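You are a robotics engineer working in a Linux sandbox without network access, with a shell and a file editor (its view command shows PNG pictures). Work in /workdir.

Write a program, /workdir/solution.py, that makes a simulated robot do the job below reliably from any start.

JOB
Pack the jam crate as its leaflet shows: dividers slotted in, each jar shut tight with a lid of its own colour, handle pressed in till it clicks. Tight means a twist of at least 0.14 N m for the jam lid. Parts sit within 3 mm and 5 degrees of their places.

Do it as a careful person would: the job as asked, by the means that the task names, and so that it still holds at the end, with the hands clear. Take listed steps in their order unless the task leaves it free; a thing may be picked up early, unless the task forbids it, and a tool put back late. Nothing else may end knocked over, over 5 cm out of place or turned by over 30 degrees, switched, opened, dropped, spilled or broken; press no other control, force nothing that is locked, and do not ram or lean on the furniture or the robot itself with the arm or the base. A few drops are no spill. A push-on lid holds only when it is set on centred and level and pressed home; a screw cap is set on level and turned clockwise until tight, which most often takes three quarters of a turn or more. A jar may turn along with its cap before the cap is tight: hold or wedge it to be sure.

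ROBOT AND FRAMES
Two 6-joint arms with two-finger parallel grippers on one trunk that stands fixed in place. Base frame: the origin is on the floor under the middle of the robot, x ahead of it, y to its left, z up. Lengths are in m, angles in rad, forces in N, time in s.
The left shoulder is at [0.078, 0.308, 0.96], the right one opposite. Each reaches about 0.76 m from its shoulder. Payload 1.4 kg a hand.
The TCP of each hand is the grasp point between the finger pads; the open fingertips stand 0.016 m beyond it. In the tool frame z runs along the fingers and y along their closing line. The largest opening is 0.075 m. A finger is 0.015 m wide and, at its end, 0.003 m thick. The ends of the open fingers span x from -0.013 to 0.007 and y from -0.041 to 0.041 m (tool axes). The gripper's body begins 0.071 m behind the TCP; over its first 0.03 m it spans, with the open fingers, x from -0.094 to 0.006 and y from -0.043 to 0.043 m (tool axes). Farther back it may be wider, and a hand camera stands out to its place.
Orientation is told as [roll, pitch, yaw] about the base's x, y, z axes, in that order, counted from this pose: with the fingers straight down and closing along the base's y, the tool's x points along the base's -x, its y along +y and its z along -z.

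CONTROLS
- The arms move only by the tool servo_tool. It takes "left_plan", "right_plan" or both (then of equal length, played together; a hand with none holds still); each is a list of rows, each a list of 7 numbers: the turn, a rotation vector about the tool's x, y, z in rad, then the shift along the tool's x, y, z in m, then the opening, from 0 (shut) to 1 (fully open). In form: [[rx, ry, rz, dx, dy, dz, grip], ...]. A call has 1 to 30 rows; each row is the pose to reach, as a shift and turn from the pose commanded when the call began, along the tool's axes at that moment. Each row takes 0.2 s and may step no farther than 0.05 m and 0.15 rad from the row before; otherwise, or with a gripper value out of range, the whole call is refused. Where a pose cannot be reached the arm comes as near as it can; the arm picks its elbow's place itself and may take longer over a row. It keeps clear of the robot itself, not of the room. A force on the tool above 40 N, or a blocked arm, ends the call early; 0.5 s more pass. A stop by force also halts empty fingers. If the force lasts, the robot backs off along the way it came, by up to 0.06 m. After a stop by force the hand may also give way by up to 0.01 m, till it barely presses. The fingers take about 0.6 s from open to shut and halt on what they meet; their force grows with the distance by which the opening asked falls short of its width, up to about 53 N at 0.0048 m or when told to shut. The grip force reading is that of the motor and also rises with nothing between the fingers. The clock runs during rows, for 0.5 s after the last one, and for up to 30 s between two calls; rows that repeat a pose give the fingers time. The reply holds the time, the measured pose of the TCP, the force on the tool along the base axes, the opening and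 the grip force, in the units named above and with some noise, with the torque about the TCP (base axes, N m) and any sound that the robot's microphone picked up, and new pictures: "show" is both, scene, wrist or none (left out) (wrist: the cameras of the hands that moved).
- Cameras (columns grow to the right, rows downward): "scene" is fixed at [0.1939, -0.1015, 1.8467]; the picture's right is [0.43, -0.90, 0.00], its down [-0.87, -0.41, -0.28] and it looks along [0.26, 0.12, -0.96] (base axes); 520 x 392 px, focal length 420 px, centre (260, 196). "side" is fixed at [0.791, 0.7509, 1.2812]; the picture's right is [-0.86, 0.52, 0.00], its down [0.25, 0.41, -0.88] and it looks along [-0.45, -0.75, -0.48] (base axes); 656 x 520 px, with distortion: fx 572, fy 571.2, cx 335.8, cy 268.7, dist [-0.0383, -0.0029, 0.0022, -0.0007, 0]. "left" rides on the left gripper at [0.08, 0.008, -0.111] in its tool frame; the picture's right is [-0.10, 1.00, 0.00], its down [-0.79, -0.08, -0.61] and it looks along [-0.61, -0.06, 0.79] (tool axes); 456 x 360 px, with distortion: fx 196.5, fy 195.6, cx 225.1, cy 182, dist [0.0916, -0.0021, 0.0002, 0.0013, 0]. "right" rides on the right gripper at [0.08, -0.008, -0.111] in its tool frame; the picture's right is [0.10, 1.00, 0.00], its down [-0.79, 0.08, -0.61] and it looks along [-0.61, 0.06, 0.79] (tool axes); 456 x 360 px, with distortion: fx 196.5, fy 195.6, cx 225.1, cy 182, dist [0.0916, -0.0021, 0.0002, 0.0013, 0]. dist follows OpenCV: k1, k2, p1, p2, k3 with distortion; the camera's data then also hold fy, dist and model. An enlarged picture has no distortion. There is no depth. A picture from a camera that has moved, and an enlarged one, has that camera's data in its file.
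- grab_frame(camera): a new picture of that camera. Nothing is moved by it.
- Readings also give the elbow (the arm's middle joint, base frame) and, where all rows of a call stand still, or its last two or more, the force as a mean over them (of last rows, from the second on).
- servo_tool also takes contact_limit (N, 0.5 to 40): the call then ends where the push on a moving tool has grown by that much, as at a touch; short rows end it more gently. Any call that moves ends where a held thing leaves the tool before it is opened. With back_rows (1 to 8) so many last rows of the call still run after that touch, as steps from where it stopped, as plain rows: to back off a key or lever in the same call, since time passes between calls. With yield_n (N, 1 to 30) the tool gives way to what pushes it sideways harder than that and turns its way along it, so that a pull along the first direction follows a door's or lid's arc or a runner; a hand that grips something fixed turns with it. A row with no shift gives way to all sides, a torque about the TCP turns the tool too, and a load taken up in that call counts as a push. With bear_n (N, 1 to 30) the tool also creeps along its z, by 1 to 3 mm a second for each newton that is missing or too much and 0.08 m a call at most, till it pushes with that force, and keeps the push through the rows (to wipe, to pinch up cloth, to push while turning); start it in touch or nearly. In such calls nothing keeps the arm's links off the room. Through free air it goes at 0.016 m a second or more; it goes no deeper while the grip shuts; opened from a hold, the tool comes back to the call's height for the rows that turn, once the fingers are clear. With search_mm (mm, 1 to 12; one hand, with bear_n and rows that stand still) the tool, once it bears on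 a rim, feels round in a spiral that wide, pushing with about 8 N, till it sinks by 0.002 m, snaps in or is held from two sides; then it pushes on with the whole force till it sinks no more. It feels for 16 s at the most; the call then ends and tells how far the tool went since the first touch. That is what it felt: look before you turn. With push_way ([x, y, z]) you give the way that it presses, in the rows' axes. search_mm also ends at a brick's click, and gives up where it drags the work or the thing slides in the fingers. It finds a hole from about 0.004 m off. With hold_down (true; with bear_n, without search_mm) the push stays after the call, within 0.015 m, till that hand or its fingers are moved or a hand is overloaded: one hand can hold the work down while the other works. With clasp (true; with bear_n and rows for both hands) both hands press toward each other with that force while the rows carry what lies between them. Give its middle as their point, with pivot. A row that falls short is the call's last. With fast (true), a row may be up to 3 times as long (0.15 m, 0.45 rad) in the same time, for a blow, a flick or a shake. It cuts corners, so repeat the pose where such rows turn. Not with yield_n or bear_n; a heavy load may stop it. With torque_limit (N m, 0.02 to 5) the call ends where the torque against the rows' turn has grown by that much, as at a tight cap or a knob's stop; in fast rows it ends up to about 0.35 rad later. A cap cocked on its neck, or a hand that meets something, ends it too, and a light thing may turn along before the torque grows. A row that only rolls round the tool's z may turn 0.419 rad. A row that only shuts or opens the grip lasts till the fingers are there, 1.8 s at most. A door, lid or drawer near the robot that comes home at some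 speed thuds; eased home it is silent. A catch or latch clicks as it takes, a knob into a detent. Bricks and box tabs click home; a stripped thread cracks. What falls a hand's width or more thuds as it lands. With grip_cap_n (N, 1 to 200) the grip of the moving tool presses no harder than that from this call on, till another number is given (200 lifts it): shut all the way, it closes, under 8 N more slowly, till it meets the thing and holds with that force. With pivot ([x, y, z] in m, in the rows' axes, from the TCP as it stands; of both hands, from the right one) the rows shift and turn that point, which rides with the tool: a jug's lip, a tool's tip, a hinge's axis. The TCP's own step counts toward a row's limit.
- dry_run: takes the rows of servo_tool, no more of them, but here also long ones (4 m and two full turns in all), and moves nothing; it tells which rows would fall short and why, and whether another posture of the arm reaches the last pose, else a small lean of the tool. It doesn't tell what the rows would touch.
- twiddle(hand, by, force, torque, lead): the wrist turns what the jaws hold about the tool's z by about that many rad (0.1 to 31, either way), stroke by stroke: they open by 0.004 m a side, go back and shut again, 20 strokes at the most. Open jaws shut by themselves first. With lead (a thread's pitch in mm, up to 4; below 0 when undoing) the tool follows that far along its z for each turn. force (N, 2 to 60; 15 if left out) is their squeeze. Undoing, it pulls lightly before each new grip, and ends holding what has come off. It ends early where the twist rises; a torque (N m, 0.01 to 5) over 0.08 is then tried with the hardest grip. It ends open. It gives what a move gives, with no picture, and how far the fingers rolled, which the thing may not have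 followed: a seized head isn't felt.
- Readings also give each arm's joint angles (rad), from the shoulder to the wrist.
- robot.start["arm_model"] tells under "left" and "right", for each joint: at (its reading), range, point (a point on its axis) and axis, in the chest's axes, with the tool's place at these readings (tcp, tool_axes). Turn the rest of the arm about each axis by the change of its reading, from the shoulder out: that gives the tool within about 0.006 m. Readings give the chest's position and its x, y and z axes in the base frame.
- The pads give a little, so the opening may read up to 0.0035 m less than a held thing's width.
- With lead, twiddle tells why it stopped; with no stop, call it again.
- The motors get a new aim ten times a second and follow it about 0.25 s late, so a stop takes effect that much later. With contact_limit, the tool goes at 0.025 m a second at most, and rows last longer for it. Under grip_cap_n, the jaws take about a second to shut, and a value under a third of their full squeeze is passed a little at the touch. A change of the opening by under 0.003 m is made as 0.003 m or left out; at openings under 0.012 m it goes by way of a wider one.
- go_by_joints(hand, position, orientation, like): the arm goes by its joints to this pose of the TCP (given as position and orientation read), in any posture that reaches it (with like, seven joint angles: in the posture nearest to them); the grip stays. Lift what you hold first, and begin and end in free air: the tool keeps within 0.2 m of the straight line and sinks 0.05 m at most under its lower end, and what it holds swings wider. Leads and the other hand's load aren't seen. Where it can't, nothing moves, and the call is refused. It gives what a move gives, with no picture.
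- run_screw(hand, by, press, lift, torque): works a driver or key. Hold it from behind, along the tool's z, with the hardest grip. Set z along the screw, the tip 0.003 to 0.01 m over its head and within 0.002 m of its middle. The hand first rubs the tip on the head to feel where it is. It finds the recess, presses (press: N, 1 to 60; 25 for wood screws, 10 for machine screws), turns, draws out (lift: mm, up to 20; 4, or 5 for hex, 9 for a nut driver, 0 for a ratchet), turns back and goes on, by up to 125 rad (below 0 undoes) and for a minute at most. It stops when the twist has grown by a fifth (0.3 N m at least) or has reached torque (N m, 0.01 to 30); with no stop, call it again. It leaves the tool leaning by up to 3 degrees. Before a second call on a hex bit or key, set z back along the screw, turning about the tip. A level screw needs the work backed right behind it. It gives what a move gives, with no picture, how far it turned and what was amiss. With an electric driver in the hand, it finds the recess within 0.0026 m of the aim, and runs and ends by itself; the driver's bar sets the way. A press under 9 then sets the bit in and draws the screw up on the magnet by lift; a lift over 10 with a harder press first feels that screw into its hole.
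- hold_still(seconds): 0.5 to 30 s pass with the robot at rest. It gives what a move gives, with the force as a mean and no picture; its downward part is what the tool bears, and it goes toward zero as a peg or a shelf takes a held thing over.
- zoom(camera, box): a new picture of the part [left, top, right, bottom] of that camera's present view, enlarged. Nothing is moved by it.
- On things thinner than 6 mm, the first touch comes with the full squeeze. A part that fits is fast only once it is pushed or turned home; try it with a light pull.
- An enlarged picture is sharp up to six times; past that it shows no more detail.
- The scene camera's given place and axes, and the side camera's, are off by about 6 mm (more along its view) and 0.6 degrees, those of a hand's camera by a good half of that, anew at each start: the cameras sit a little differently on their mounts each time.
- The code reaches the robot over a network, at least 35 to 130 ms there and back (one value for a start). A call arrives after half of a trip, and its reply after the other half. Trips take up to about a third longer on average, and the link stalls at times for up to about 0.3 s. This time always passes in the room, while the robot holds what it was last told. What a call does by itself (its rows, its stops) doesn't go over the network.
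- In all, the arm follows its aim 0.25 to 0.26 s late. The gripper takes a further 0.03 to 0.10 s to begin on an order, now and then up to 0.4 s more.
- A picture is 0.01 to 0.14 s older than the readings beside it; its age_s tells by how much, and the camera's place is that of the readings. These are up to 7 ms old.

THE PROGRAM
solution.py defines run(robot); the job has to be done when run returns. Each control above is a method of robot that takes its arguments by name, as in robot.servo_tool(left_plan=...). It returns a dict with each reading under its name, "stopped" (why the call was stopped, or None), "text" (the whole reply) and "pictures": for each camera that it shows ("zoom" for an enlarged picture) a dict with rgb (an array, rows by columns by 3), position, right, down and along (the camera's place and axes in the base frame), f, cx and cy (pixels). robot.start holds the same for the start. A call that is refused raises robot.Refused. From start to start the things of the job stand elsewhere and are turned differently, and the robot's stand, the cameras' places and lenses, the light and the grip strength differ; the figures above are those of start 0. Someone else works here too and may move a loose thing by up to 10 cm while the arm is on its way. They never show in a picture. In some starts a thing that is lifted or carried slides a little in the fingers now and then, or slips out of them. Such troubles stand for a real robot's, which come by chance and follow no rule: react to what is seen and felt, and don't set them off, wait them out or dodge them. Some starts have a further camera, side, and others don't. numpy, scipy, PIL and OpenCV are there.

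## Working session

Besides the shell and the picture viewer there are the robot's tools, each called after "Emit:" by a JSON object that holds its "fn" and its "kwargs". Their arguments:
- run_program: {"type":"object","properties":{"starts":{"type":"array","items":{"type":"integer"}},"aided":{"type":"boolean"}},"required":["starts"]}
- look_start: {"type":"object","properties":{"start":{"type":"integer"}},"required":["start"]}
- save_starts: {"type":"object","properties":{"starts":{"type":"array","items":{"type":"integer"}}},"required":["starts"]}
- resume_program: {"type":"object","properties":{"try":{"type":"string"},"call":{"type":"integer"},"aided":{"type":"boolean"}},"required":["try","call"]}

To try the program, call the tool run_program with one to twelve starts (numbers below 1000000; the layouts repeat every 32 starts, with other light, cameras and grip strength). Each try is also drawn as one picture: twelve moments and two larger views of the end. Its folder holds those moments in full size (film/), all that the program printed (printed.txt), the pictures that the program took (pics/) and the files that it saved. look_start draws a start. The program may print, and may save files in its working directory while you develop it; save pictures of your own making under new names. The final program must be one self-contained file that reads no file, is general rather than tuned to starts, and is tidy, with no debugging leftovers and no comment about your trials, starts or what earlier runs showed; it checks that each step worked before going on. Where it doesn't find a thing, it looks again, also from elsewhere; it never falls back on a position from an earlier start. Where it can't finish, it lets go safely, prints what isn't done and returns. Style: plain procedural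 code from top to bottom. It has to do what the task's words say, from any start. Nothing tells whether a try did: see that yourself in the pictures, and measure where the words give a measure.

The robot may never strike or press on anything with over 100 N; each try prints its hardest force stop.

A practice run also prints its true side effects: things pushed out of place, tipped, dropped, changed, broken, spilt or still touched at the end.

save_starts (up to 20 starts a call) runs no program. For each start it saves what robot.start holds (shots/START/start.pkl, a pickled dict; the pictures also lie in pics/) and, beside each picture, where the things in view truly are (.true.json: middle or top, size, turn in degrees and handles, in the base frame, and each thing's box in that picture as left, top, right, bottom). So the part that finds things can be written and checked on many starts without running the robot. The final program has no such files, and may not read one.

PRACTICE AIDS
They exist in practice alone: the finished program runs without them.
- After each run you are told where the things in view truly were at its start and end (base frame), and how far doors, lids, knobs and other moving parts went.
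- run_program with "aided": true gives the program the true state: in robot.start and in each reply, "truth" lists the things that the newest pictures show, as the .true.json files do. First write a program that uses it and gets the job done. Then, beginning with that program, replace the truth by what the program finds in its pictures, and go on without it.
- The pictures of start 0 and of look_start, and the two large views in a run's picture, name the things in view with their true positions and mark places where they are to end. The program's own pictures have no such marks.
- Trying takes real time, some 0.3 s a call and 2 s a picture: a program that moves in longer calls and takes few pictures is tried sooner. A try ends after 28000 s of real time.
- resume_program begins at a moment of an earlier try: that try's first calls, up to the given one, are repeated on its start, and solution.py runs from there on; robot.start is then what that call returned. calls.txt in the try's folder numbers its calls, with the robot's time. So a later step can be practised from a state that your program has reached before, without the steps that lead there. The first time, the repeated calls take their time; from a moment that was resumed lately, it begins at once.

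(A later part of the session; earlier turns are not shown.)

Emit:
{"fn": "run_program", "kwargs": {"starts": [13,66,68,71,75,79,15,8,97,102,105,108], "aided": true}}

```text
start 13: the program ran to its end; ended at 1286 s after 1383 calls; force stops 0; side effects: none; picture: runs/033_start13/film.png
truly, at the start (base frame, m): jam crate middle [0.625, -0.09, 0.76], turned 92.0 degrees; short divider middle [0.579, -0.248, 0.763], turned 0.0 degrees; short divider middle [0.579, -0.288, 0.763], turned 0.0 degrees; long divider middle [0.579, -0.328, 0.763], turned 0.0 degrees; strawberry jam jar middle [0.479, 0.004, 0.773], turned 24.0 degrees; strawberry jam jar middle [0.387, 0.057, 0.773], turned -139.0 degrees; apricot jam jar middle [0.469, 0.113, 0.773], turned 13.0 degrees; apricot jam jar middle [0.598, 0.108, 0.773], turned -102.0 degrees; damson jam jar middle [0.407, 0.232, 0.773], turned 4.0 degrees; damson jam jar middle [0.517, -0.086, 0.773], turned 177.0 degrees; jam lid middle [0.377, 0.166, 0.747], turned 1.0 degrees; jam lid middle [0.405, -0.347, 0.747], turned -77.0 degrees; jam lid middle [0.357, -0.094, 0.747], turned -81.0 degrees; jam lid middle [0.469, -0.161, 0.747], turned -30.0 degrees; jam lid middle [0.423, -0.267, 0.747], turned 162.0 degrees; jam lid middle [0.426, -0.095, 0.747], turned 80.0 degrees
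truly, at the end (base frame, m): jam crate middle [0.481, -0.104, 0.76], turned 87.0 degrees; short divider middle [0.482, -0.076, 0.762], turned -3.0 degrees; short divider middle [0.48, -0.132, 0.762], turned -3.0 degrees; long divider middle [0.481, -0.104, 0.762], turned 87.0 degrees; strawberry jam jar middle [0.456, -0.045, 0.778], turned -93.0 degrees; strawberry jam jar middle [0.513, -0.048, 0.778], turned 87.0 degrees; apricot jam jar middle [0.51, -0.104, 0.778], turned -93.0 degrees; apricot jam jar middle [0.454, -0.103, 0.778], turned -93.0 degrees; damson jam jar middle [0.451, -0.158, 0.778], turned -93.0 degrees; damson jam jar middle [0.508, -0.162, 0.778], turned 87.0 degrees; jam lid middle [0.513, -0.048, 0.808], turned 96.0 degrees; jam lid middle [0.456, -0.045, 0.808], turned 48.0 degrees; jam lid middle [0.454, -0.103, 0.808], turned 104.0 degrees; jam lid middle [0.51, -0.104, 0.808], turned 117.0 degrees; jam lid middle [0.451, -0.158, 0.808], turned -44.0 degrees; jam lid middle [0.508, -0.162, 0.808], turned 147.0 degrees
The crate is packed.

start 66: the program ran to its end; ended at 1218 s after 1269 calls; force stops 1, the hardest at 40 N; side effects: none; picture: runs/033_start66/film.png
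truly, at the start (base frame, m): jam crate middle [0.509, 0.021, 0.76], turned -87.0 degrees; short divider middle [0.521, -0.123, 0.763], turned -3.0 degrees; short divider middle [0.519, -0.163, 0.763], turned -3.0 degrees; long divider middle [0.517, -0.203, 0.763], turned -3.0 degrees; strawberry jam jar middle [0.387, 0.211, 0.773], turned -49.0 degrees; strawberry jam jar middle [0.6, 0.301, 0.773], turned 31.0 degrees; apricot jam jar middle [0.471, 0.198, 0.773], turned -74.0 degrees; apricot jam jar middle [0.363, 0.313, 0.773], turned 176.0 degrees; damson jam jar middle [0.604, 0.176, 0.773], turned 74.0 degrees; damson jam jar middle [0.492, 0.301, 0.773], turned -69.0 degrees; jam lid middle [0.617, 0.023, 0.747], turned 17.0 degrees; jam lid middle [0.333, 0.025, 0.747], turned 94.0 degrees; jam lid middle [0.396, 0.023, 0.747], turned -89.0 degrees; jam lid middle [0.648, -0.05, 0.747], turned -55.0 degrees; jam lid middle [0.365, -0.105, 0.747], turned -65.0 degrees; jam lid middle [0.376, 0.13, 0.747], turned -170.0 degrees
truly, at the end (base frame, m): jam crate middle [0.429, 0.021, 0.76], turned -88.0 degrees; short divider middle [0.428, 0.05, 0.762], turned 2.0 degrees; short divider middle [0.43, -0.007, 0.762], turned 2.0 degrees; long divider middle [0.429, 0.021, 0.762], turned 92.0 degrees; strawberry jam jar middle [0.455, 0.078, 0.778], turned 92.0 degrees; strawberry jam jar middle [0.398, 0.076, 0.778], turned -88.0 degrees; apricot jam jar middle [0.459, 0.024, 0.778], turned 92.0 degrees; apricot jam jar middle [0.402, 0.019, 0.778], turned -89.0 degrees; damson jam jar middle [0.404, -0.037, 0.778], turned 92.0 degrees; damson jam jar middle [0.459, -0.034, 0.778], turned -88.0 degrees; jam lid middle [0.398, 0.076, 0.808], turned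 139.0 degrees; jam lid middle [0.455, 0.078, 0.808], turned -24.0 degrees; jam lid middle [0.402, 0.019, 0.808], turned -5.0 degrees; jam lid middle [0.459, 0.024, 0.808], turned 121.0 degrees; jam lid middle [0.459, -0.034, 0.808], turned 28.0 degrees; jam lid middle [0.404, -0.037, 0.808], turned 95.0 degrees
The crate is packed.

start 68: the program ran to its end; ended at 1074 s after 1149 calls; force stops 0; side effects: none; picture: runs/033_start68/film.png
truly, at the start (base frame, m): jam crate middle [0.461, -0.09, 0.76], turned -89.0 degrees; short divider middle [0.454, -0.245, 0.763], turned 5.0 degrees; short divider middle [0.458, -0.285, 0.763], turned 5.0 degrees; long divider middle [0.461, -0.325, 0.763], turned 5.0 degrees; strawberry jam jar middle [0.347, 0.103, 0.773], turned -99.0 degrees; strawberry jam jar middle [0.512, 0.195, 0.773], turned 84.0 degrees; apricot jam jar middle [0.348, 0.024, 0.773], turned 19.0 degrees; apricot jam jar middle [0.312, 0.21, 0.773], turned -170.0 degrees; damson jam jar middle [0.491, 0.115, 0.773], turned -86.0 degrees; damson jam jar middle [0.423, 0.197, 0.773], turned -3.0 degrees; jam lid middle [0.273, 0.067, 0.747], turned 46.0 degrees; jam lid middle [0.285, -0.356, 0.747], turned -107.0 degrees; jam lid middle [0.577, -0.17, 0.747], turned 99.0 degrees; jam lid middle [0.573, -0.061, 0.747], turned 150.0 degrees; jam lid middle [0.334, -0.149, 0.747], turned 115.0 degrees; jam lid middle [0.312, -0.083, 0.747], turned -179.0 degrees
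truly, at the end (base frame, m): jam crate middle [0.463, -0.087, 0.76], turned -91.0 degrees; short divider middle [0.463, -0.059, 0.762], turned -1.0 degrees; short divider middle [0.462, -0.115, 0.762], turned -1.0 degrees; long divider middle [0.463, -0.087, 0.762], turned 89.0 degrees; strawberry jam jar middle [0.493, -0.03, 0.778], turned -92.0 degrees; strawberry jam jar middle [0.436, -0.03, 0.778], turned 89.0 degrees; apricot jam jar middle [0.492, -0.086, 0.778], turned 89.0 degrees; apricot jam jar middle [0.436, -0.087, 0.778], turned 89.0 degrees; damson jam jar middle [0.492, -0.143, 0.778], turned -91.0 degrees; damson jam jar middle [0.435, -0.142, 0.778], turned -91.0 degrees; jam lid middle [0.436, -0.03, 0.808], turned 173.0 degrees; jam lid middle [0.493, -0.03, 0.808], turned -49.0 degrees; jam lid middle [0.492, -0.086, 0.808], turned -171.0 degrees; jam lid middle [0.436, -0.087, 0.808], turned -76.0 degrees; jam lid middle [0.435, -0.142, 0.808], turned -103.0 degrees; jam lid middle [0.492, -0.143, 0.808], turned -74.0 degrees
The crate is packed.

start 71: the program ran to its end; ended at 1143 s after 1259 calls; force stops 0; side effects: none; picture: runs/033_start71/film.png
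truly, at the start (base frame, m): jam crate middle [0.479, -0.01, 0.76], turned 8.0 degrees; short divider middle [0.482, -0.136, 0.763], turned 3.0 degrees; short divider middle [0.484, -0.176, 0.763], turned 3.0 degrees; long divider middle [0.486, -0.216, 0.763], turned 3.0 degrees; strawberry jam jar middle [0.294, 0.281, 0.773], turned -33.0 degrees; strawberry jam jar middle [0.544, 0.304, 0.773], turned -96.0 degrees; apricot jam jar middle [0.405, 0.207, 0.773], turned 66.0 degrees; apricot jam jar middle [0.36, 0.118, 0.773], turned 96.0 degrees; damson jam jar middle [0.556, 0.159, 0.773], turned -81.0 degrees; damson jam jar middle [0.438, 0.301, 0.773], turned -15.0 degrees; jam lid middle [0.55, 0.225, 0.747], turned -180.0 degrees; jam lid middle [0.298, -0.252, 0.747], turned -88.0 degrees; jam lid middle [0.476, 0.111, 0.747], turned 150.0 degrees; jam lid middle [0.297, -0.078, 0.747], turned -23.0 degrees; jam lid middle [0.305, -0.158, 0.747], turned -22.0 degrees; jam lid middle [0.297, 0.031, 0.747], turned -172.0 degrees
truly, at the end (base frame, m): jam crate middle [0.433, -0.004, 0.76], turned 7.0 degrees; short divider middle [0.405, -0.007, 0.762], turned 97.0 degrees; short divider middle [0.461, 0.0, 0.762], turned 97.0 degrees; long divider middle [0.433, -0.004, 0.762], turned 7.0 degrees; strawberry jam jar middle [0.373, 0.016, 0.778], turned 7.0 degrees; strawberry jam jar middle [0.381, -0.039, 0.778], turned -173.0 degrees; apricot jam jar middle [0.431, 0.023, 0.778], turned 7.0 degrees; apricot jam jar middle [0.438, -0.031, 0.778], turned -174.0 degrees; damson jam jar middle [0.486, 0.032, 0.778], turned 7.0 degrees; damson jam jar middle [0.493, -0.024, 0.778], turned 7.0 degrees; jam lid middle [0.373, 0.016, 0.808], turned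 -91.0 degrees; jam lid middle [0.381, -0.039, 0.808], turned 175.0 degrees; jam lid middle [0.431, 0.023, 0.808], turned -112.0 degrees; jam lid middle [0.438, -0.031, 0.808], turned 80.0 degrees; jam lid middle [0.486, 0.032, 0.808], turned -172.0 degrees; jam lid middle [0.493, -0.024, 0.808], turned 172.0 degrees
The crate is packed.

start 75: the program ran to its end; ended at 1220 s after 1268 calls; force stops 0; side effects: none; picture: runs/033_start75/film.png
truly, at the start (base frame, m): jam crate middle [0.528, 0.012, 0.76], turned -90.0 degrees; short divider middle [0.537, -0.146, 0.763], turned -2.0 degrees; short divider middle [0.535, -0.186, 0.763], turned -2.0 degrees; long divider middle [0.533, -0.226, 0.763], turned -2.0 degrees; strawberry jam jar middle [0.424, 0.183, 0.773], turned 100.0 degrees; strawberry jam jar middle [0.597, 0.32, 0.773], turned 90.0 degrees; apricot jam jar middle [0.465, 0.275, 0.773], turned 177.0 degrees; apricot jam jar middle [0.351, 0.302, 0.773], turned 17.0 degrees; damson jam jar middle [0.503, 0.18, 0.773], turned -120.0 degrees; damson jam jar middle [0.391, 0.028, 0.773], turned -8.0 degrees; jam lid middle [0.329, 0.003, 0.747], turned -90.0 degrees; jam lid middle [0.339, -0.244, 0.747], turned -64.0 degrees; jam lid middle [0.314, 0.199, 0.747], turned 54.0 degrees; jam lid middle [0.341, -0.069, 0.747], turned -33.0 degrees; jam lid middle [0.353, -0.145, 0.747], turned -15.0 degrees; jam lid middle [0.416, 0.104, 0.747], turned 114.0 degrees
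truly, at the end (base frame, m): jam crate middle [0.446, -0.007, 0.76], turned -96.0 degrees; short divider middle [0.448, 0.022, 0.762], turned -6.0 degrees; short divider middle [0.443, -0.035, 0.762], turned -6.0 degrees; long divider middle [0.445, -0.007, 0.762], turned 84.0 degrees; strawberry jam jar middle [0.479, 0.047, 0.778], turned -97.0 degrees; strawberry jam jar middle [0.423, 0.052, 0.778], turned 84.0 degrees; apricot jam jar middle [0.474, -0.009, 0.778], turned 83.0 degrees; apricot jam jar middle [0.418, -0.005, 0.778], turned -96.0 degrees; damson jam jar middle [0.413, -0.06, 0.778], turned 84.0 degrees; damson jam jar middle [0.468, -0.065, 0.778], turned -96.0 degrees; jam lid middle [0.479, 0.047, 0.808], turned -30.0 degrees; jam lid middle [0.423, 0.052, 0.808], turned 116.0 degrees; jam lid middle [0.474, -0.009, 0.808], turned 77.0 degrees; jam lid middle [0.418, -0.005, 0.808], turned 51.0 degrees; jam lid middle [0.468, -0.065, 0.808], turned 147.0 degrees; jam lid middle [0.413, -0.06, 0.808], turned -139.0 degrees
The crate is packed.

start 79: the program ran to its end; ended at 1272 s after 1407 calls; force stops 0; side effects: none; picture: runs/033_start79/film.png
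truly, at the start (base frame, m): jam crate middle [0.531, -0.106, 0.76], turned -92.0 degrees; short divider middle [0.519, -0.263, 0.763], turned 8.0 degrees; short divider middle [0.525, -0.302, 0.763], turned 8.0 degrees; long divider middle [0.531, -0.342, 0.763], turned 8.0 degrees; strawberry jam jar middle [0.4, 0.019, 0.773], turned -128.0 degrees; strawberry jam jar middle [0.588, 0.141, 0.773], turned 48.0 degrees; apricot jam jar middle [0.401, 0.13, 0.773], turned -156.0 degrees; apricot jam jar middle [0.322, 0.115, 0.773], turned -165.0 degrees; damson jam jar middle [0.584, 0.061, 0.773], turned 93.0 degrees; damson jam jar middle [0.495, 0.142, 0.773], turned 135.0 degrees; jam lid middle [0.367, -0.253, 0.747], turned 157.0 degrees; jam lid middle [0.347, -0.431, 0.747], turned -2.0 degrees; jam lid middle [0.391, -0.17, 0.747], turned -68.0 degrees; jam lid middle [0.374, -0.09, 0.747], turned 137.0 degrees; jam lid middle [0.348, -0.332, 0.747], turned 0.0 degrees; jam lid middle [0.474, 0.063, 0.747], turned 97.0 degrees
truly, at the end (base frame, m): jam crate middle [0.49, -0.122, 0.76], turned -93.0 degrees; short divider middle [0.492, -0.094, 0.762], turned -3.0 degrees; short divider middle [0.489, -0.15, 0.762], turned -3.0 degrees; long divider middle [0.49, -0.122, 0.762], turned 87.0 degrees; strawberry jam jar middle [0.523, -0.066, 0.778], turned -93.0 degrees; strawberry jam jar middle [0.466, -0.065, 0.778], turned 87.0 degrees; apricot jam jar middle [0.463, -0.121, 0.778], turned 87.0 degrees; apricot jam jar middle [0.52, -0.123, 0.778], turned 86.0 degrees; damson jam jar middle [0.46, -0.177, 0.778], turned 87.0 degrees; damson jam jar middle [0.516, -0.18, 0.778], turned 86.0 degrees; jam lid middle [0.466, -0.065, 0.808],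 turned -49.0 degrees; jam lid middle [0.523, -0.066, 0.808], turned 137.0 degrees; jam lid middle [0.463, -0.121, 0.808], turned 131.0 degrees; jam lid middle [0.52, -0.123, 0.808], turned -99.0 degrees; jam lid middle [0.46, -0.177, 0.808], turned 141.0 degrees; jam lid middle [0.516, -0.18, 0.808], turned -124.0 degrees
The crate is packed.

start 15: the program ran to its end; ended at 1048 s after 1128 calls; force stops 0; side effects: none; picture: runs/033_start15/film.png
truly, at the start (base frame, m): jam crate middle [0.531, -0.106, 0.76], turned -92.0 degrees; short divider middle [0.519, -0.263, 0.763], turned 8.0 degrees; short divider middle [0.525, -0.302, 0.763], turned 8.0 degrees; long divider middle [0.531, -0.342, 0.763], turned 8.0 degrees; strawberry jam jar middle [0.4, 0.019, 0.773], turned -128.0 degrees; strawberry jam jar middle [0.588, 0.141, 0.773], turned 48.0 degrees; apricot jam jar middle [0.401, 0.13, 0.773], turned -156.0 degrees; apricot jam jar middle [0.322, 0.115, 0.773], turned -165.0 degrees; damson jam jar middle [0.584, 0.061, 0.773], turned 93.0 degrees; damson jam jar middle [0.495, 0.142, 0.773], turned 135.0 degrees; jam lid middle [0.367, -0.253, 0.747], turned 157.0 degrees; jam lid middle [0.347, -0.431, 0.747], turned -2.0 degrees; jam lid middle [0.391, -0.17, 0.747], turned -68.0 degrees; jam lid middle [0.374, -0.09, 0.747], turned 137.0 degrees; jam lid middle [0.348, -0.332, 0.747], turned 0.0 degrees; jam lid middle [0.474, 0.063, 0.747], turned 97.0 degrees
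truly, at the end (base frame, m): jam crate middle [0.495, -0.125, 0.76], turned -93.0 degrees; short divider middle [0.496, -0.097, 0.762], turned -3.0 degrees; short divider middle [0.493, -0.153, 0.762], turned -3.0 degrees; long divider middle [0.494, -0.125, 0.762], turned 87.0 degrees; strawberry jam jar middle [0.527, -0.07, 0.778], turned -93.0 degrees; strawberry jam jar middle [0.47, -0.066, 0.778], turned 87.0 degrees; apricot jam jar middle [0.467, -0.123, 0.778], turned -94.0 degrees; apricot jam jar middle [0.524, -0.127, 0.778], turned 86.0 degrees; damson jam jar middle [0.464, -0.18, 0.778], turned 86.0 degrees; damson jam jar middle [0.52, -0.183, 0.778], turned 86.0 degrees; jam lid middle [0.47, -0.066, 0.808], turned -18.0 degrees; jam lid middle [0.527, -0.07, 0.808], turned 125.0 degrees; jam lid middle [0.524, -0.127, 0.808], turned 72.0 degrees; jam lid middle [0.467, -0.123, 0.808], turned -45.0 degrees; jam lid middle [0.464, -0.18, 0.808], turned 140.0 degrees; jam lid middle [0.52, -0.183, 0.808], turned -123.0 degrees
The crate is packed.

start 8: the program ran to its end; ended at 1231 s after 1252 calls; force stops 0; side effects: none; picture: runs/033_start8/film.png
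truly, at the start (base frame, m): jam crate middle [0.545, -0.096, 0.76], turned -91.0 degrees; short divider middle [0.538, -0.246, 0.763], turned -2.0 degrees; short divider middle [0.537, -0.286, 0.763], turned -2.0 degrees; long divider middle [0.536, -0.326, 0.763], turned -2.0 degrees; strawberry jam jar middle [0.41, 0.088, 0.773], turned -56.0 degrees; strawberry jam jar middle [0.564, 0.228, 0.773], turned -102.0 degrees; apricot jam jar middle [0.662, -0.155, 0.773], turned -5.0 degrees; apricot jam jar middle [0.482, 0.191, 0.773], turned 92.0 degrees; damson jam jar middle [0.568, 0.082, 0.773], turned 146.0 degrees; damson jam jar middle [0.35, 0.199, 0.773], turned 171.0 degrees; jam lid middle [0.383, -0.076, 0.747], turned -92.0 degrees; jam lid middle [0.365, -0.349, 0.747], turned 60.0 degrees; jam lid middle [0.42, -0.14, 0.747], turned 1.0 degrees; jam lid middle [0.341, -0.181, 0.747], turned -47.0 degrees; jam lid middle [0.387, -0.279, 0.747], turned 165.0 degrees; jam lid middle [0.374, 0.01, 0.747], turned -91.0 degrees
truly, at the end (base frame, m): jam crate middle [0.483, -0.109, 0.76], turned -92.0 degrees; short divider middle [0.484, -0.081, 0.762], turned -2.0 degrees; short divider middle [0.481, -0.137, 0.762], turned -2.0 degrees; long divider middle [0.482, -0.109, 0.762], turned 88.0 degrees; strawberry jam jar middle [0.513, -0.052, 0.778], turned -92.0 degrees; strawberry jam jar middle [0.457, -0.05, 0.778], turned -92.0 degrees; apricot jam jar middle [0.511, -0.11, 0.778], turned 87.0 degrees; apricot jam jar middle [0.455, -0.107, 0.778], turned 88.0 degrees; damson jam jar middle [0.452, -0.165, 0.778], turned 87.0 degrees; damson jam jar middle [0.509, -0.167, 0.778], turned 86.0 degrees; jam lid middle [0.513, -0.052,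 0.808], turned 52.0 degrees; jam lid middle [0.457, -0.05, 0.808], turned 177.0 degrees; jam lid middle [0.455, -0.107, 0.808], turned 65.0 degrees; jam lid middle [0.511, -0.11, 0.808], turned 54.0 degrees; jam lid middle [0.452, -0.165, 0.808], turned -55.0 degrees; jam lid middle [0.509, -0.167, 0.808], turned 62.0 degrees
The crate is packed.

start 97: the program ran to its end; ended at 1045 s after 1168 calls; force stops 0; side effects: none; picture: runs/033_start97/film.png
truly, at the start (base frame, m): jam crate middle [0.515, -0.08, 0.76], turned -90.0 degrees; short divider middle [0.531, -0.238, 0.763], turned 2.0 degrees; short divider middle [0.533, -0.278, 0.763], turned 2.0 degrees; long divider middle [0.534, -0.318, 0.763], turned 2.0 degrees; strawberry jam jar middle [0.394, 0.095, 0.773], turned -115.0 degrees; strawberry jam jar middle [0.566, 0.087, 0.773], turned 149.0 degrees; apricot jam jar middle [0.477, 0.072, 0.773], turned -93.0 degrees; apricot jam jar middle [0.313, 0.102, 0.773], turned -167.0 degrees; damson jam jar middle [0.368, 0.21, 0.773], turned -16.0 degrees; damson jam jar middle [0.55, 0.193, 0.773], turned -13.0 degrees; jam lid middle [0.392, -0.096, 0.747], turned -126.0 degrees; jam lid middle [0.33, -0.349, 0.747], turned 0.0 degrees; jam lid middle [0.342, -0.001, 0.747], turned 46.0 degrees; jam lid middle [0.408, -0.172, 0.747], turned 89.0 degrees; jam lid middle [0.354, -0.276, 0.747], turned -22.0 degrees; jam lid middle [0.616, -0.174, 0.747], turned -165.0 degrees
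truly, at the end (base frame, m): jam crate middle [0.502, -0.095, 0.76], turned -94.0 degrees; short divider middle [0.504, -0.067, 0.762], turned -4.0 degrees; short divider middle [0.5, -0.123, 0.762], turned -4.0 degrees; long divider middle [0.502, -0.095, 0.762], turned 86.0 degrees; strawberry jam jar middle [0.533, -0.04, 0.778], turned -94.0 degrees; strawberry jam jar middle [0.478, -0.038, 0.778], turned 86.0 degrees; apricot jam jar middle [0.475, -0.093, 0.778], turned -95.0 degrees; apricot jam jar middle [0.53, -0.096, 0.778], turned 86.0 degrees; damson jam jar middle [0.528, -0.152, 0.778], turned -95.0 degrees; damson jam jar middle [0.471, -0.149, 0.778], turned -94.0 degrees; jam lid middle [0.533, -0.04, 0.808], turned 27.0 degrees; jam lid middle [0.478, -0.038, 0.808], turned 153.0 degrees; jam lid middle [0.53, -0.096, 0.808], turned 177.0 degrees; jam lid middle [0.475, -0.093, 0.808], turned -125.0 degrees; jam lid middle [0.471, -0.149, 0.808], turned 120.0 degrees; jam lid middle [0.528, -0.152, 0.808], turned -33.0 degrees
The crate is packed.

start 102: the program ran to its end; ended at 1113 s after 1205 calls; force stops 0; side effects: none; picture: runs/033_start102/film.png
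truly, at the start (base frame, m): jam crate middle [0.469, -0.043, 0.76], turned -90.0 degrees; short divider middle [0.473, -0.198, 0.763], turned 0.0 degrees; short divider middle [0.473, -0.238, 0.763], turned 0.0 degrees; long divider middle [0.474, -0.278, 0.763], turned 0.0 degrees; strawberry jam jar middle [0.344, 0.111, 0.773], turned 77.0 degrees; strawberry jam jar middle [0.444, 0.247, 0.773], turned -82.0 degrees; apricot jam jar middle [0.347, -0.041, 0.773], turned 152.0 degrees; apricot jam jar middle [0.342, 0.274, 0.773], turned -74.0 degrees; damson jam jar middle [0.451, 0.115, 0.773], turned 84.0 degrees; damson jam jar middle [0.583, -0.09, 0.773], turned -176.0 degrees; jam lid middle [0.529, 0.147, 0.747], turned 176.0 degrees; jam lid middle [0.325, -0.163, 0.747], turned 169.0 degrees; jam lid middle [0.263, 0.088, 0.747], turned -114.0 degrees; jam lid middle [0.26, -0.008, 0.747], turned 4.0 degrees; jam lid middle [0.291, -0.233, 0.747], turned -36.0 degrees; jam lid middle [0.348, 0.2, 0.747], turned -174.0 degrees
truly, at the end (base frame, m): jam crate middle [0.474, -0.043, 0.76], turned -92.0 degrees; short divider middle [0.475, -0.015, 0.762], turned -2.0 degrees; short divider middle [0.472, -0.071, 0.762], turned -2.0 degrees; long divider middle [0.473, -0.043, 0.762], turned 88.0 degrees; strawberry jam jar middle [0.506, 0.013, 0.778], turned 87.0 degrees; strawberry jam jar middle [0.447, 0.014, 0.778], turned -92.0 degrees; apricot jam jar middle [0.501, -0.044, 0.778], turned -94.0 degrees; apricot jam jar middle [0.446, -0.042, 0.778], turned -93.0 degrees; damson jam jar middle [0.444, -0.099, 0.778], turned 88.0 degrees; damson jam jar middle [0.5, -0.099, 0.778], turned -93.0 degrees; jam lid middle [0.447, 0.014, 0.808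], turned -97.0 degrees; jam lid middle [0.506, 0.013, 0.808], turned 10.0 degrees; jam lid middle [0.446, -0.042, 0.808], turned 18.0 degrees; jam lid middle [0.501, -0.044, 0.808], turned 75.0 degrees; jam lid middle [0.444, -0.099, 0.808], turned 11.0 degrees; jam lid middle [0.5, -0.099, 0.808], turned -102.0 degrees
The crate is packed.

start 105: the program ran to its end; ended at 1209 s after 1294 calls; force stops 0; side effects: none; picture: runs/033_start105/film.png
truly, at the start (base frame, m): jam crate middle [0.515, -0.08, 0.76], turned -90.0 degrees; short divider middle [0.53, -0.228, 0.763], turned 1.0 degrees; short divider middle [0.531, -0.268, 0.763], turned 1.0 degrees; long divider middle [0.532, -0.308, 0.763], turned 1.0 degrees; strawberry jam jar middle [0.319, 0.202, 0.773], turned 112.0 degrees; strawberry jam jar middle [0.505, 0.209, 0.773], turned -57.0 degrees; apricot jam jar middle [0.481, 0.104, 0.773], turned 24.0 degrees; apricot jam jar middle [0.415, 0.22, 0.773], turned -137.0 degrees; damson jam jar middle [0.562, 0.072, 0.773], turned 23.0 degrees; damson jam jar middle [0.348, 0.107, 0.773], turned 167.0 degrees; jam lid middle [0.409, -0.104, 0.747], turned -79.0 degrees; jam lid middle [0.366, -0.387, 0.747], turned -149.0 degrees; jam lid middle [0.334, 0.013, 0.747], turned -39.0 degrees; jam lid middle [0.356, -0.22, 0.747], turned -31.0 degrees; jam lid middle [0.338, -0.291, 0.747], turned -140.0 degrees; jam lid middle [0.337, -0.105, 0.747], turned -120.0 degrees
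truly, at the end (base frame, m): jam crate middle [0.465, -0.093, 0.76], turned -91.0 degrees; short divider middle [0.467, -0.065, 0.762], turned -1.0 degrees; short divider middle [0.465, -0.122, 0.762], turned -1.0 degrees; long divider middle [0.466, -0.093, 0.762], turned 89.0 degrees; strawberry jam jar middle [0.439, -0.036, 0.778], turned 89.0 degrees; strawberry jam jar middle [0.495, -0.037, 0.778], turned 89.0 degrees; apricot jam jar middle [0.494, -0.093, 0.778], turned 87.0 degrees; apricot jam jar middle [0.438, -0.094, 0.778], turned 88.0 degrees; damson jam jar middle [0.436, -0.149, 0.778], turned -91.0 degrees; damson jam jar middle [0.493, -0.149, 0.778], turned -91.0 degrees; jam lid middle [0.439, -0.036, 0.808], turned 97.0 degrees; jam lid middle [0.495, -0.037, 0.808], turned -73.0 degrees; jam lid middle [0.494, -0.093, 0.808], turned 140.0 degrees; jam lid middle [0.438, -0.094, 0.808], turned 156.0 degrees; jam lid middle [0.436, -0.149, 0.808], turned -6.0 degrees; jam lid middle [0.493, -0.149, 0.808], turned 15.0 degrees
The crate is packed.

start 108: the program ran to its end; ended at 1152 s after 1242 calls; force stops 0; side effects: none; picture: runs/033_start108/film.png
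truly, at the start (base frame, m): jam crate middle [0.522, 0.008, 0.76], turned 7.0 degrees; short divider middle [0.537, -0.213, 0.763], turned -1.0 degrees; short divider middle [0.536, -0.253, 0.763], turned -1.0 degrees; long divider middle [0.535, -0.293, 0.763], turned -1.0 degrees; strawberry jam jar middle [0.363, 0.04, 0.773], turned -175.0 degrees; strawberry jam jar middle [0.559, 0.264, 0.773], turned -7.0 degrees; apricot jam jar middle [0.48, 0.133, 0.773], turned -92.0 degrees; apricot jam jar middle [0.385, 0.282, 0.773], turned -83.0 degrees; damson jam jar middle [0.571, 0.177, 0.773], turned -96.0 degrees; damson jam jar middle [0.467, 0.226, 0.773], turned -132.0 degrees; jam lid middle [0.373, -0.056, 0.747], turned -104.0 degrees; jam lid middle [0.351, -0.32, 0.747], turned 146.0 degrees; jam lid middle [0.559, -0.114, 0.747], turned 31.0 degrees; jam lid middle [0.378, -0.138, 0.747], turned -44.0 degrees; jam lid middle [0.337, -0.225, 0.747], turned -1.0 degrees; jam lid middle [0.367, 0.2, 0.747], turned 127.0 degrees
truly, at the end (base frame, m): jam crate middle [0.435, -0.008, 0.76], turned 6.0 degrees; short divider middle [0.407, -0.011, 0.762], turned 96.0 degrees; short divider middle [0.463, -0.005, 0.762], turned 96.0 degrees; long divider middle [0.435, -0.008, 0.762], turned 6.0 degrees; strawberry jam jar middle [0.382, -0.041, 0.778], turned -174.0 degrees; strawberry jam jar middle [0.376, 0.014, 0.778], turned 6.0 degrees; apricot jam jar middle [0.438, -0.037, 0.778], turned 5.0 degrees; apricot jam jar middle [0.431, 0.019, 0.778], turned -175.0 degrees; damson jam jar middle [0.494, -0.029, 0.778], turned -175.0 degrees; damson jam jar middle [0.489, 0.025, 0.778], turned -175.0 degrees; jam lid middle [0.376, 0.014, 0.808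], turned 134.0 degrees; jam lid middle [0.382, -0.041, 0.808], turned -82.0 degrees; jam lid middle [0.431, 0.019, 0.808], turned 148.0 degrees; jam lid middle [0.438, -0.037, 0.808], turned 111.0 degrees; jam lid middle [0.494, -0.029, 0.808], turned 139.0 degrees; jam lid middle [0.489, 0.025, 0.808], turned -130.0 degrees
The crate is packed.
```

```bash
cd /workdir; cp -r src bak/src_033; cat > dev/sum.sh <<'EOF'
#!/bin/bash
for d in runs/$1_start*; do t=$d/trace.txt; echo "== ${d##*_} plans $(grep -c PLAN $t) feel $(grep -c '\] feel' $t) entered $(grep -c entered $t) settled $(grep -c settled $t) rejected $(grep -c REJECTED $t)"; grep -E "SETBACK|DROPPED|LOST|MISSING|no route|SLIPPED|heard: [^s]|orce above|force stop|locked|entered" $t | cut -c1-110 | awk '{printf "%s; ", $0} END {print ""}' | fold -w 240; done
EOF
chmod +x dev/sum.sh; dev/sum.sh 033
```

```text
== start102 plans 16 feel 32 entered 3 settled 17 rejected 0
[475 428s] SLIPPED jar purple 2; [644 583s] entered [-0.4 -0.  -0.2  0.1  0.1  4.1]; [957 877s] entered [ 0.1  0.  -0.3  1.2  0.5 12.5]; [961 880s] entered [-0.1  0.4  0.  -0.4 -0.4  6.4]; 
== start105 plans 20 feel 15 entered 4 settled 17 rejected 0
[292 266s] SETBACK 29; [366 329s] SLIPPED jar red 1; [366 329s] SETBACK 29; [513 474s] entered [ 0.4  0.1  0.   1.7  2.3 25.6]; [595 553s] entered [-0.1  0.1  0.1 -1.8 -0.2 30.7]; [943 882s] entered [-0.3  0.1 -0.  -0.8 -0.3  4.3]; [1039 97
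3s] SLIPPED lid orange 1; [1054 985s] entered [ 0.1 -0.3  0.   0.  -0.5  2.9]; 
== start108 plans 19 feel 0 entered 0 settled 16 rejected 0
[154 162s] SLIPPED short divider 1; [479 440s] SLIPPED jar purple 1; 
== start13 plans 25 feel 0 entered 0 settled 16 rejected 2
[117 118s] SETBACK 27; [128 125s] LOST jar purple 2; [939 875s] SETBACK 29; [965 901s] SETBACK 26; [989 924s] SETBACK 23; 
== start15 plans 17 feel 2 entered 1 settled 16 rejected 0
[448 412s] entered [-0.1  0.3 -0.3 -0.8 -0.5 39.3]; 
== start66 plans 20 feel 23 entered 1 settled 16 rejected 0
[204 201s] SLIPPED short divider 2; [208 202s] SLIPPED short divider 2; [241 228s] entered [ 0.7  0.3 -0.4  1.8 -0.9 29.1] TRUE [29.  -0.5 30. ] 0.0 3 0; [1026 982s] SLIPPED lid red 2; [1026 982s] SETBACK 29; 
== start68 plans 18 feel 4 entered 2 settled 16 rejected 2
[321 292s] SETBACK 29; [425 390s] SLIPPED jar purple 1; [476 438s] entered [-0.1  0.2  0.4 -2.2  1.5 33.4]; [481 442s] entered [-0.1 -0.1 -0.4  0.7 -0.4 26.6]; 
== start71 plans 18 feel 6 entered 1 settled 16 rejected 3
[27 21s] MISSING ['lid purple 2']; [40 25s] MISSING ['lid purple 2']; [55 35s] MISSING ['lid purple 2']; [89 72s] LOST lid red 1; [106 81s] MISSING ['lid red 1']; [119 85s] MISSING ['lid red 1']; [130 96s] SETBACK 29; [140 103s] LOST jar pu
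rple 2; [144 103s] LOST lid orange 1; [534 446s] SLIPPED jar purple 2; [697 596s] entered [ 0.  -0.   0.2 -1.2 -1.6  7.2]; 
== start75 plans 20 feel 27 entered 0 settled 17 rejected 2
[847 823s] SETBACK 29; [853 829s] LOST lid red 1; 
== start79 plans 18 feel 133 entered 4 settled 20 rejected 23
[501 454s] entered [-0.2  0.2 -0.3 -0.4  0.1 35.3]; [581 515s] SETBACK 29; [601 536s] SLIPPED jar purple 1; [728 636s] entered [-0.2  0.4 -0.2  0.2 -0.6  8.9]; [1373 1240s] entered [-0.1 -0.1 -0.2  4.  -1.4 18.7]; [1384 1249s] entered [-0.2
  0.3  0.   5.2 -1.  15.7]; 
== start8 plans 20 feel 5 entered 3 settled 16 rejected 6
[467 460s] entered [ 0.1  0.2 -0.  -0.3  0.  31. ]; [1056 1037s] SETBACK 29; [1070 1054s] SETBACK 26; [1076 1062s] LOST lid red 2; [1110 1093s] entered [ 0.1  0.1  0.2  0.7  2.4 10.7]; [1114 1096s] entered [-0.1  0.1  0.1  0.3 -0.4  3.7]; 
== start97 plans 18 feel 3 entered 1 settled 16 rejected 1
[459 418s] SETBACK 29; [465 423s] LOST lid purple 1; [922 826s] entered [ 0.2  0.2 -0.   0.3  1.3  4.6]; 
```

```bash
cd /workdir; grep -h "settled.*TRUE" runs/033_*/trace.txt | python3 -c "
import sys,re,numpy as np
R=[]
for l in sys.stdin:
    a=re.findall(r'\[([^\]]*)\]',l); e=np.array(a[1].split(),float); t=np.array(a[2].split(),float)
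    long=abs(t[0])<10
    R.append((long,abs(t[0])-(0 if long else 28.5),t[1],e[3],e[4]))
R=np.array(R)
for k in (0,1): r=R[R[:,0]==k]; print(k,len(r),np.sqrt((r[:,1:]**2).mean(0)).round(2),np.abs(r[:,1:]).max(0))
"; ls runs/033_start13/film | head -20; grep -n "stop" runs/033_start66/trace.txt | head
```

```text
0 25 [0.65 0.72 0.35 0.34] [1.9 2.  0.7 0.8]
1 12 [0.86 0.66 0.32 0.28] [2.  1.1 0.7 0.6]
00_0s.png
01_42s.png
02_94s.png
03_134s.png
04_213s.png
05_296s.png
06_459s.png
07_630s.png
08_774s.png
09_909s.png
10_1119s.png
11_1286s.png
107:[108 109s]    call servo_tool {} F [0.5, -0.2, 0.7] M [-0.01, 0.03, 0.01] w 0.0518 stopped in row 1 (left hand): the force on the tool passed its limit at 40  []
```

```bash
cd /workdir; show(){ awk -v a=$2 -v b=$3 '{n=substr($1,2)+0} n>=a&&n<=b' runs/$R'_start'$1/trace.txt | grep -v "checkpoint\|pattern\|\] turn" | cut -c1-${4:-150}; }; R=033; echo 66; show 66 80 125 260; echo 79; show 79 1225 1407 | grep -v "feel\|press" | head -70
```

```text
66
[80 84s] lower [ 0.   0.5  0.3 -0.5  0.7 -0.5] lag 7.9 [-1.0, 2.2, 5.6]
[81 85s] lower [-0.   0.4  0.3 -0.7  0.5 -0.6] lag 10.7 [1.9, -1.0, 8.8]
[85 88s] fit left  lid purple 2 q 0.43 n 84 moved [-0.9  0.7 -0.1 -3.   4.8  0.2] other 0.45 
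[85 88s] PLAN lid orange 2 -> None left cost 5.0 pitch 10 [321.  89.]
[87 92s] bare {}
[88 92s] fit scene crate q 0.75 n 297 moved [-0.2 -0.1  0.  -0.  -0.2  0. ] other 0.75 
[89 92s] fit left  lid orange 2 q 0.69 n 84 moved [ 0.   1.  -0.   1.2  0.3  1.1] other 0.69 
[91 93s] fit left  lid orange 2 q 0.67 n 84 moved [ 0.2  0.5 -0.1 -0.4 -0.4 -0.1]  
[94 96s] fit left  lid orange 2 q 0.63 n 84 moved [ 0.4  0.7 -0.  -0.8  0.1 -0.1]  
[94 96s] before close [-0.2 -0.1  0.1  0.2 -0.4  0.5]
[95 97s] width 0.0387
[98 100s] fit left  lid orange 2 q 0.64 n 69 moved [ 1.2 -0.9 -0.  -0.3 -0.1 -0.5] other 0.69 
[98 100s] deliver lid orange 2 None 0.1
[100 103s] fit left  lid orange 2 q 0.63 n 71 moved [ 1.3 -1.   0.   0.1  0.1  0. ] other 0.68 
[102 105s] lower [-0.3 -0.1 -0.1 -0.1 -0.8  3.4] lag -0.8 [1.3, -2.8, 1.4]
[103 106s] lower [ 0.1  0.3  0.  -1.4  0.4  0.3] lag -0.8 [-3.8, 4.5, 3.7]
[104 106s] lower [ 0.2  0.3  0.1 -1.1  0.5  0.1] lag 1.9 [-4.0, 2.8, 4.1]
[105 107s] lower [ 0.2  0.3  0.  -1.   0.7  0. ] lag 4.9 [-3.2, 1.1, 6.9]
[106 108s] lower [ 0.2  0.3  0.2 -0.9  0.6 -0.2] lag 7.6 [-0.8, 0.1, 8.9]
[107 109s] lower [ 0.1  0.3  0.1 -0.9  0.7 -0.4] lag 10.4 [-4.2, 3.3, 11.6]
[108 109s]    call servo_tool {} F [0.5, -0.2, 0.7] M [-0.01, 0.03, 0.01] w 0.0518 stopped in row 1 (left hand): the force on the tool passed its limit at 40  []
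[111 112s] fit left  lid orange 2 q 0.73 n 84 moved [ 1.2 -1.3  0.5  0.2  1.9  1.5] other 0.75 
[111 112s] PLAN crate -> None left cost 0.0 pitch 10 [431.4  23.4]
[113 116s] bare {}
[114 116s] fit left  crate q 0.73 n 306 moved [ 0.2  0.8  0.1  0.8  0.3 -0.9] other 0.73 
[116 117s] fit left  crate q 0.74 n 300 moved [ 0.2  0.2  0.1 -0.4  0.3  0.4]  
[120 120s] fit left  crate q 0.73 n 280 moved [ 0.2 -0.1 -0.1  0.  -0.7 -0.1]  
[120 120s] before close [ 0.1  0.2 -0.2  0.4  0.8  0.6]
[121 122s] width 0.0077
[125 128s] lower [ 0.2 -0.1 -0.2  1.1  0.2  4.4] lag 2.4 [1.8, -1.4, -2.2]
79
[1225 1109s] fit right lid red 2 q 0.73 n 84 moved [ 0.6  0.8  0.1  0.3  0.2 -0.5] other 0.75 
[1225 1109s] LEFT AT lid red 2 [ 0.1  0.1  0.   0.   0.1 -0.1]
[1225 1109s] PLAN lid purple 1 -> jar purple 2 right cost 3.4 pitch 25 [0. 0.]
[1227 1112s] bare {}
[1228 1112s] fit scene crate q 0.57 n 171 moved [ 0.1  0.1 -0.  -0.  -0.1 -0.9] other 0.57 
[1229 1112s] fit right lid purple 1 q 0.53 n 84 moved [-1.1 -0.6 -0.1  1.4 -0.6 -1. ] other 0.53 
[1231 1114s] fit right lid purple 1 q 0.54 n 84 moved [-0.3 -0.3 -0.   0.1 -0.3 -0.2]  
[1236 1117s] fit right lid purple 1 q 0.60 n 72 moved [ 0.3  0.1  0.   0.1 -0.2 -0.3]  
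[1236 1117s] before close [ 0.  -0.2 -0.  -0.2 -0.   0.4]
[1237 1119s] width 0.0386
[1240 1121s] fit right lid purple 1 q 0.74 n 58 moved [ 0.1  0.9  0.  -0.   0.  -0.1] other 0.74 
[1240 1121s] deliver lid purple 1 jar purple 2 2.2
[1242 1126s] fit right lid purple 1 q 0.80 n 58 moved [ 0.1  0.5 -0.  -0.3 -0.   0.1] other 0.80 
[1243 1126s] fit right crate q 0.81 n 279 moved [ 0.4  0.7  0.  -1.1  0.1  0.3] other 0.81 
[1244 1126s] fit right jar purple 2 q 0.54 n 130 moved [ 0.2  0.1 -1.8 -0.5 -0.2  0.6]  
[1246 1128s] fit right crate q 0.82 n 257 moved [ 0.1  0.2 -0.1  0.   0.2  0.2]  
[1247 1128s] fit right lid purple 1 q 0.73 n 58 moved [ 0.1  0.3 -0.  -0.1 -0.   0. ] other 0.73 
[1251 1131s] fit right crate q 0.81 n 248 moved [ 0.   0.1  0.  -0.1  0.1 -0.5]  
[1252 1131s] fit right lid purple 1 q 0.72 n 58 moved [ 0.   0.2 -0.   0.1 -0.  -0.1] other 0.72 
[1252 1131s] settled [ 0.1 -0.  -0.2 -0.   0.2 13.6]
[1253 1132s] lower [-0.1 -0.   0.3  0.4 -0.3 11.3] lag 0.7 [-10.6, -0.6, 0.5]
[1254 1133s] lower [-0.2 -0.2 -0.2  1.2 -1.   9.7] lag 2.0 [-5.2, -0.8, -0.6]
[1255 1134s] lower [-0.  -0.1 -0.2 -0.3  0.3  5.5] lag 0.8 [-9.1, -1.0, 0.6]
[1256 1134s] lower [ 0.   0.1 -0.1 -0.5  0.1  3. ] lag 1.3 [-3.3, -1.0, 1.1]
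[1257 1135s] lower [ 0.   0.1  0.  -0.5  0.2  2.7] lag 2.7 [-5.5, 0.0, 3.3]
[1258 1136s] lower [ 0.   0.1  0.1 -0.5  0.2  2.7] lag 5.7 [-2.7, -0.3, 3.2]
[1259 1137s] lower [ 0.   0.1  0.  -0.3  0.1  2.6] lag 8.6 [-1.7, -0.8, 2.9]
[1272 1150s] fit right lid purple 1 q 0.81 n 70 moved [-0.3  0.5 -0.  -0.3  0.4  0.4]  
[1274 1153s] width 0.0387
[1288 1168s] fit right lid purple 1 q 0.76 n 72 moved [-0.4  0.3 -0.   0.8 -0.7 -0.3]  
[1291 1170s] width 0.0388
[1305 1185s] fit right lid purple 1 q 0.75 n 70 moved [-0.3  0.3 -0.   0.6 -0.6 -1.1]  
[1307 1188s] width 0.0389
[1320 1199s] askew -0.5
[1324 1203s] fit right crate q 0.68 n 145 moved [ 0.6  0.2  0.2 -1.9  1.7  0.9] other 0.68 
[1325 1203s] fit right lid purple 1 q 0.58 n 84 moved [ 1.   0.9 -0.  -1.  -0.4 -0.1] other 0.60 
[1325 1203s] LEFT AT lid purple 1 [ 0.2  0.1  0.  -0.2 -0.2 -0.1]
[1325 1203s] PLAN handle -> crate right cost 0.2 pitch 15 [0. 0.]
[1327 1206s] bare {}
[1328 1206s] fit scene crate q 0.74 n 447 moved [ 0.2 -0.1  0.   0.4  0.9 -0.9] other 0.74 
[1329 1206s] fit right rack q 0.68 n 365 moved [-0.1  0.   0.4  0.4 -2.1  0.4] other 0.67 
[1330 1206s] fit right handle q 0.87 n 105 moved [ 0.3 -0.   0.5 -0.4 -0.1 -0.2] other 0.88 
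[1332 1208s] fit right handle q 0.89 n 104 moved [ 0.1  0.1  0.  -0.7 -0.7 -0.5]  
[1336 1211s] fit right handle q 0.88 n 109 moved [ 0.   0.   0.1  0.8 -0.   0.1]  
[1336 1211s] before close [-0.1 -0.1  0.1  0.9  0.1 -0.4]
[1337 1212s] width 0.0126
[1339 1214s] fit right handle q 0.77 n 60 moved [ 0.1 -0.1 -0.  -0.1  0.2  0. ] other 0.77 
[1339 1214s] deliver handle crate 0.0
[1341 1219s] fit right handle q 0.65 n 58 moved [-0.1 -0.1 -0.1  0.1 -0.2 -0.2] other 0.66 
[1342 1219s] fit right crate q 0.83 n 112 moved [-0.   0.  -0.  -0.6 -1.5  0.1] other 0.82 
[1344 1220s] fit right crate q 0.87 n 97 moved [ 0.  -0.   0.  -0.1 -0.  -0. ]  
[1345 1220s] fit right handle q 0.66 n 59 moved [-0.   0.  -0.  -0.1 -0.1  0.1] other 0.66 
[1346 1220s] fit scene crate q 0.69 n 386 moved [ 0.2 -0.1  0.1  0.4  0.5 -0.9] other 0.69 
[1347 1220s] fit scene handle q 0.67 n 175 moved [-0.4  0.1 -0.   0.4 -0.6 -0.8] other 0.67 
[1351 1224s] fit right crate q 0.85 n 96 moved [ 0.   0.  -0.  -0.5 -0.5 -0.5]  
[1352 1224s] fit right handle q 0.63 n 58 moved [ 0.   0.  -0.  -0.2  0.  -0. ] other 0.61 
[1353 1224s] fit scene crate q 0.69 n 387 moved [ 0.2 -0.1  0.   0.4  0.5 -1. ] other 0.69 
[1354 1224s] fit scene handle q 0.67 n 176 moved [-0.1  0.  -0.   0.  -0.8 -0.3] other 0.67 
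[1357 1227s] settled [ 0.  -0.   0.  -0.7 -0.2 30.5]
[1358 1228s] lower [-0.1  0.2  0.1 -0.2  0.4 27.1] lag -0.3 [13.1, 3.9, 1.7]
[1359 1229s] lower [ 0.3  0.3 -0.1 -0.7  1.7 24.4] lag -0.1 [-10.9, -3.9, -2.7]
[1360 1230s] lower [-0.2  0.1  0.  -0.3  0.6 22.2] lag 0.7 [1.4, 0.8, -0.4]
[1361 1230s] lower [-0.   0.2 -0.  -0.5  0.5 21.7] lag 3.3 [-12.5, -3.3, -2.3]
[1362 1231s] lower [-0.3 -0.1 -0.1  0.1 -0.2 21.9] lag 6.4 [2.9, 1.6, 1.8]
[1363 1232s] lower [-0.1 -0.  -0.1 -0.1 -0.1 21.6] lag 9.1 [-9.4, -1.1, -0.1]
[1373 1240s] entered [-0.1 -0.1 -0.2  4.  -1.4 18.7]
[1373 1240s] lower [-0.   1.5 -0.2 -0.  -0.1 18.6] lag 6.2 [3.9, 2.4, 2.6]
[1374 1241s] lower [-0.3  0.6 -0.2  0.9 -0.4 18.5] lag 9.1 [3.0, 2.2, 3.1]
[1384 1249s] entered [-0.2  0.3  0.   5.2 -1.  15.7]
[1384 1249s] lower [-0.2  2.3  0.   0.1 -0.  15.8] lag 6.3 [3.1, 0.9, 2.5]
```

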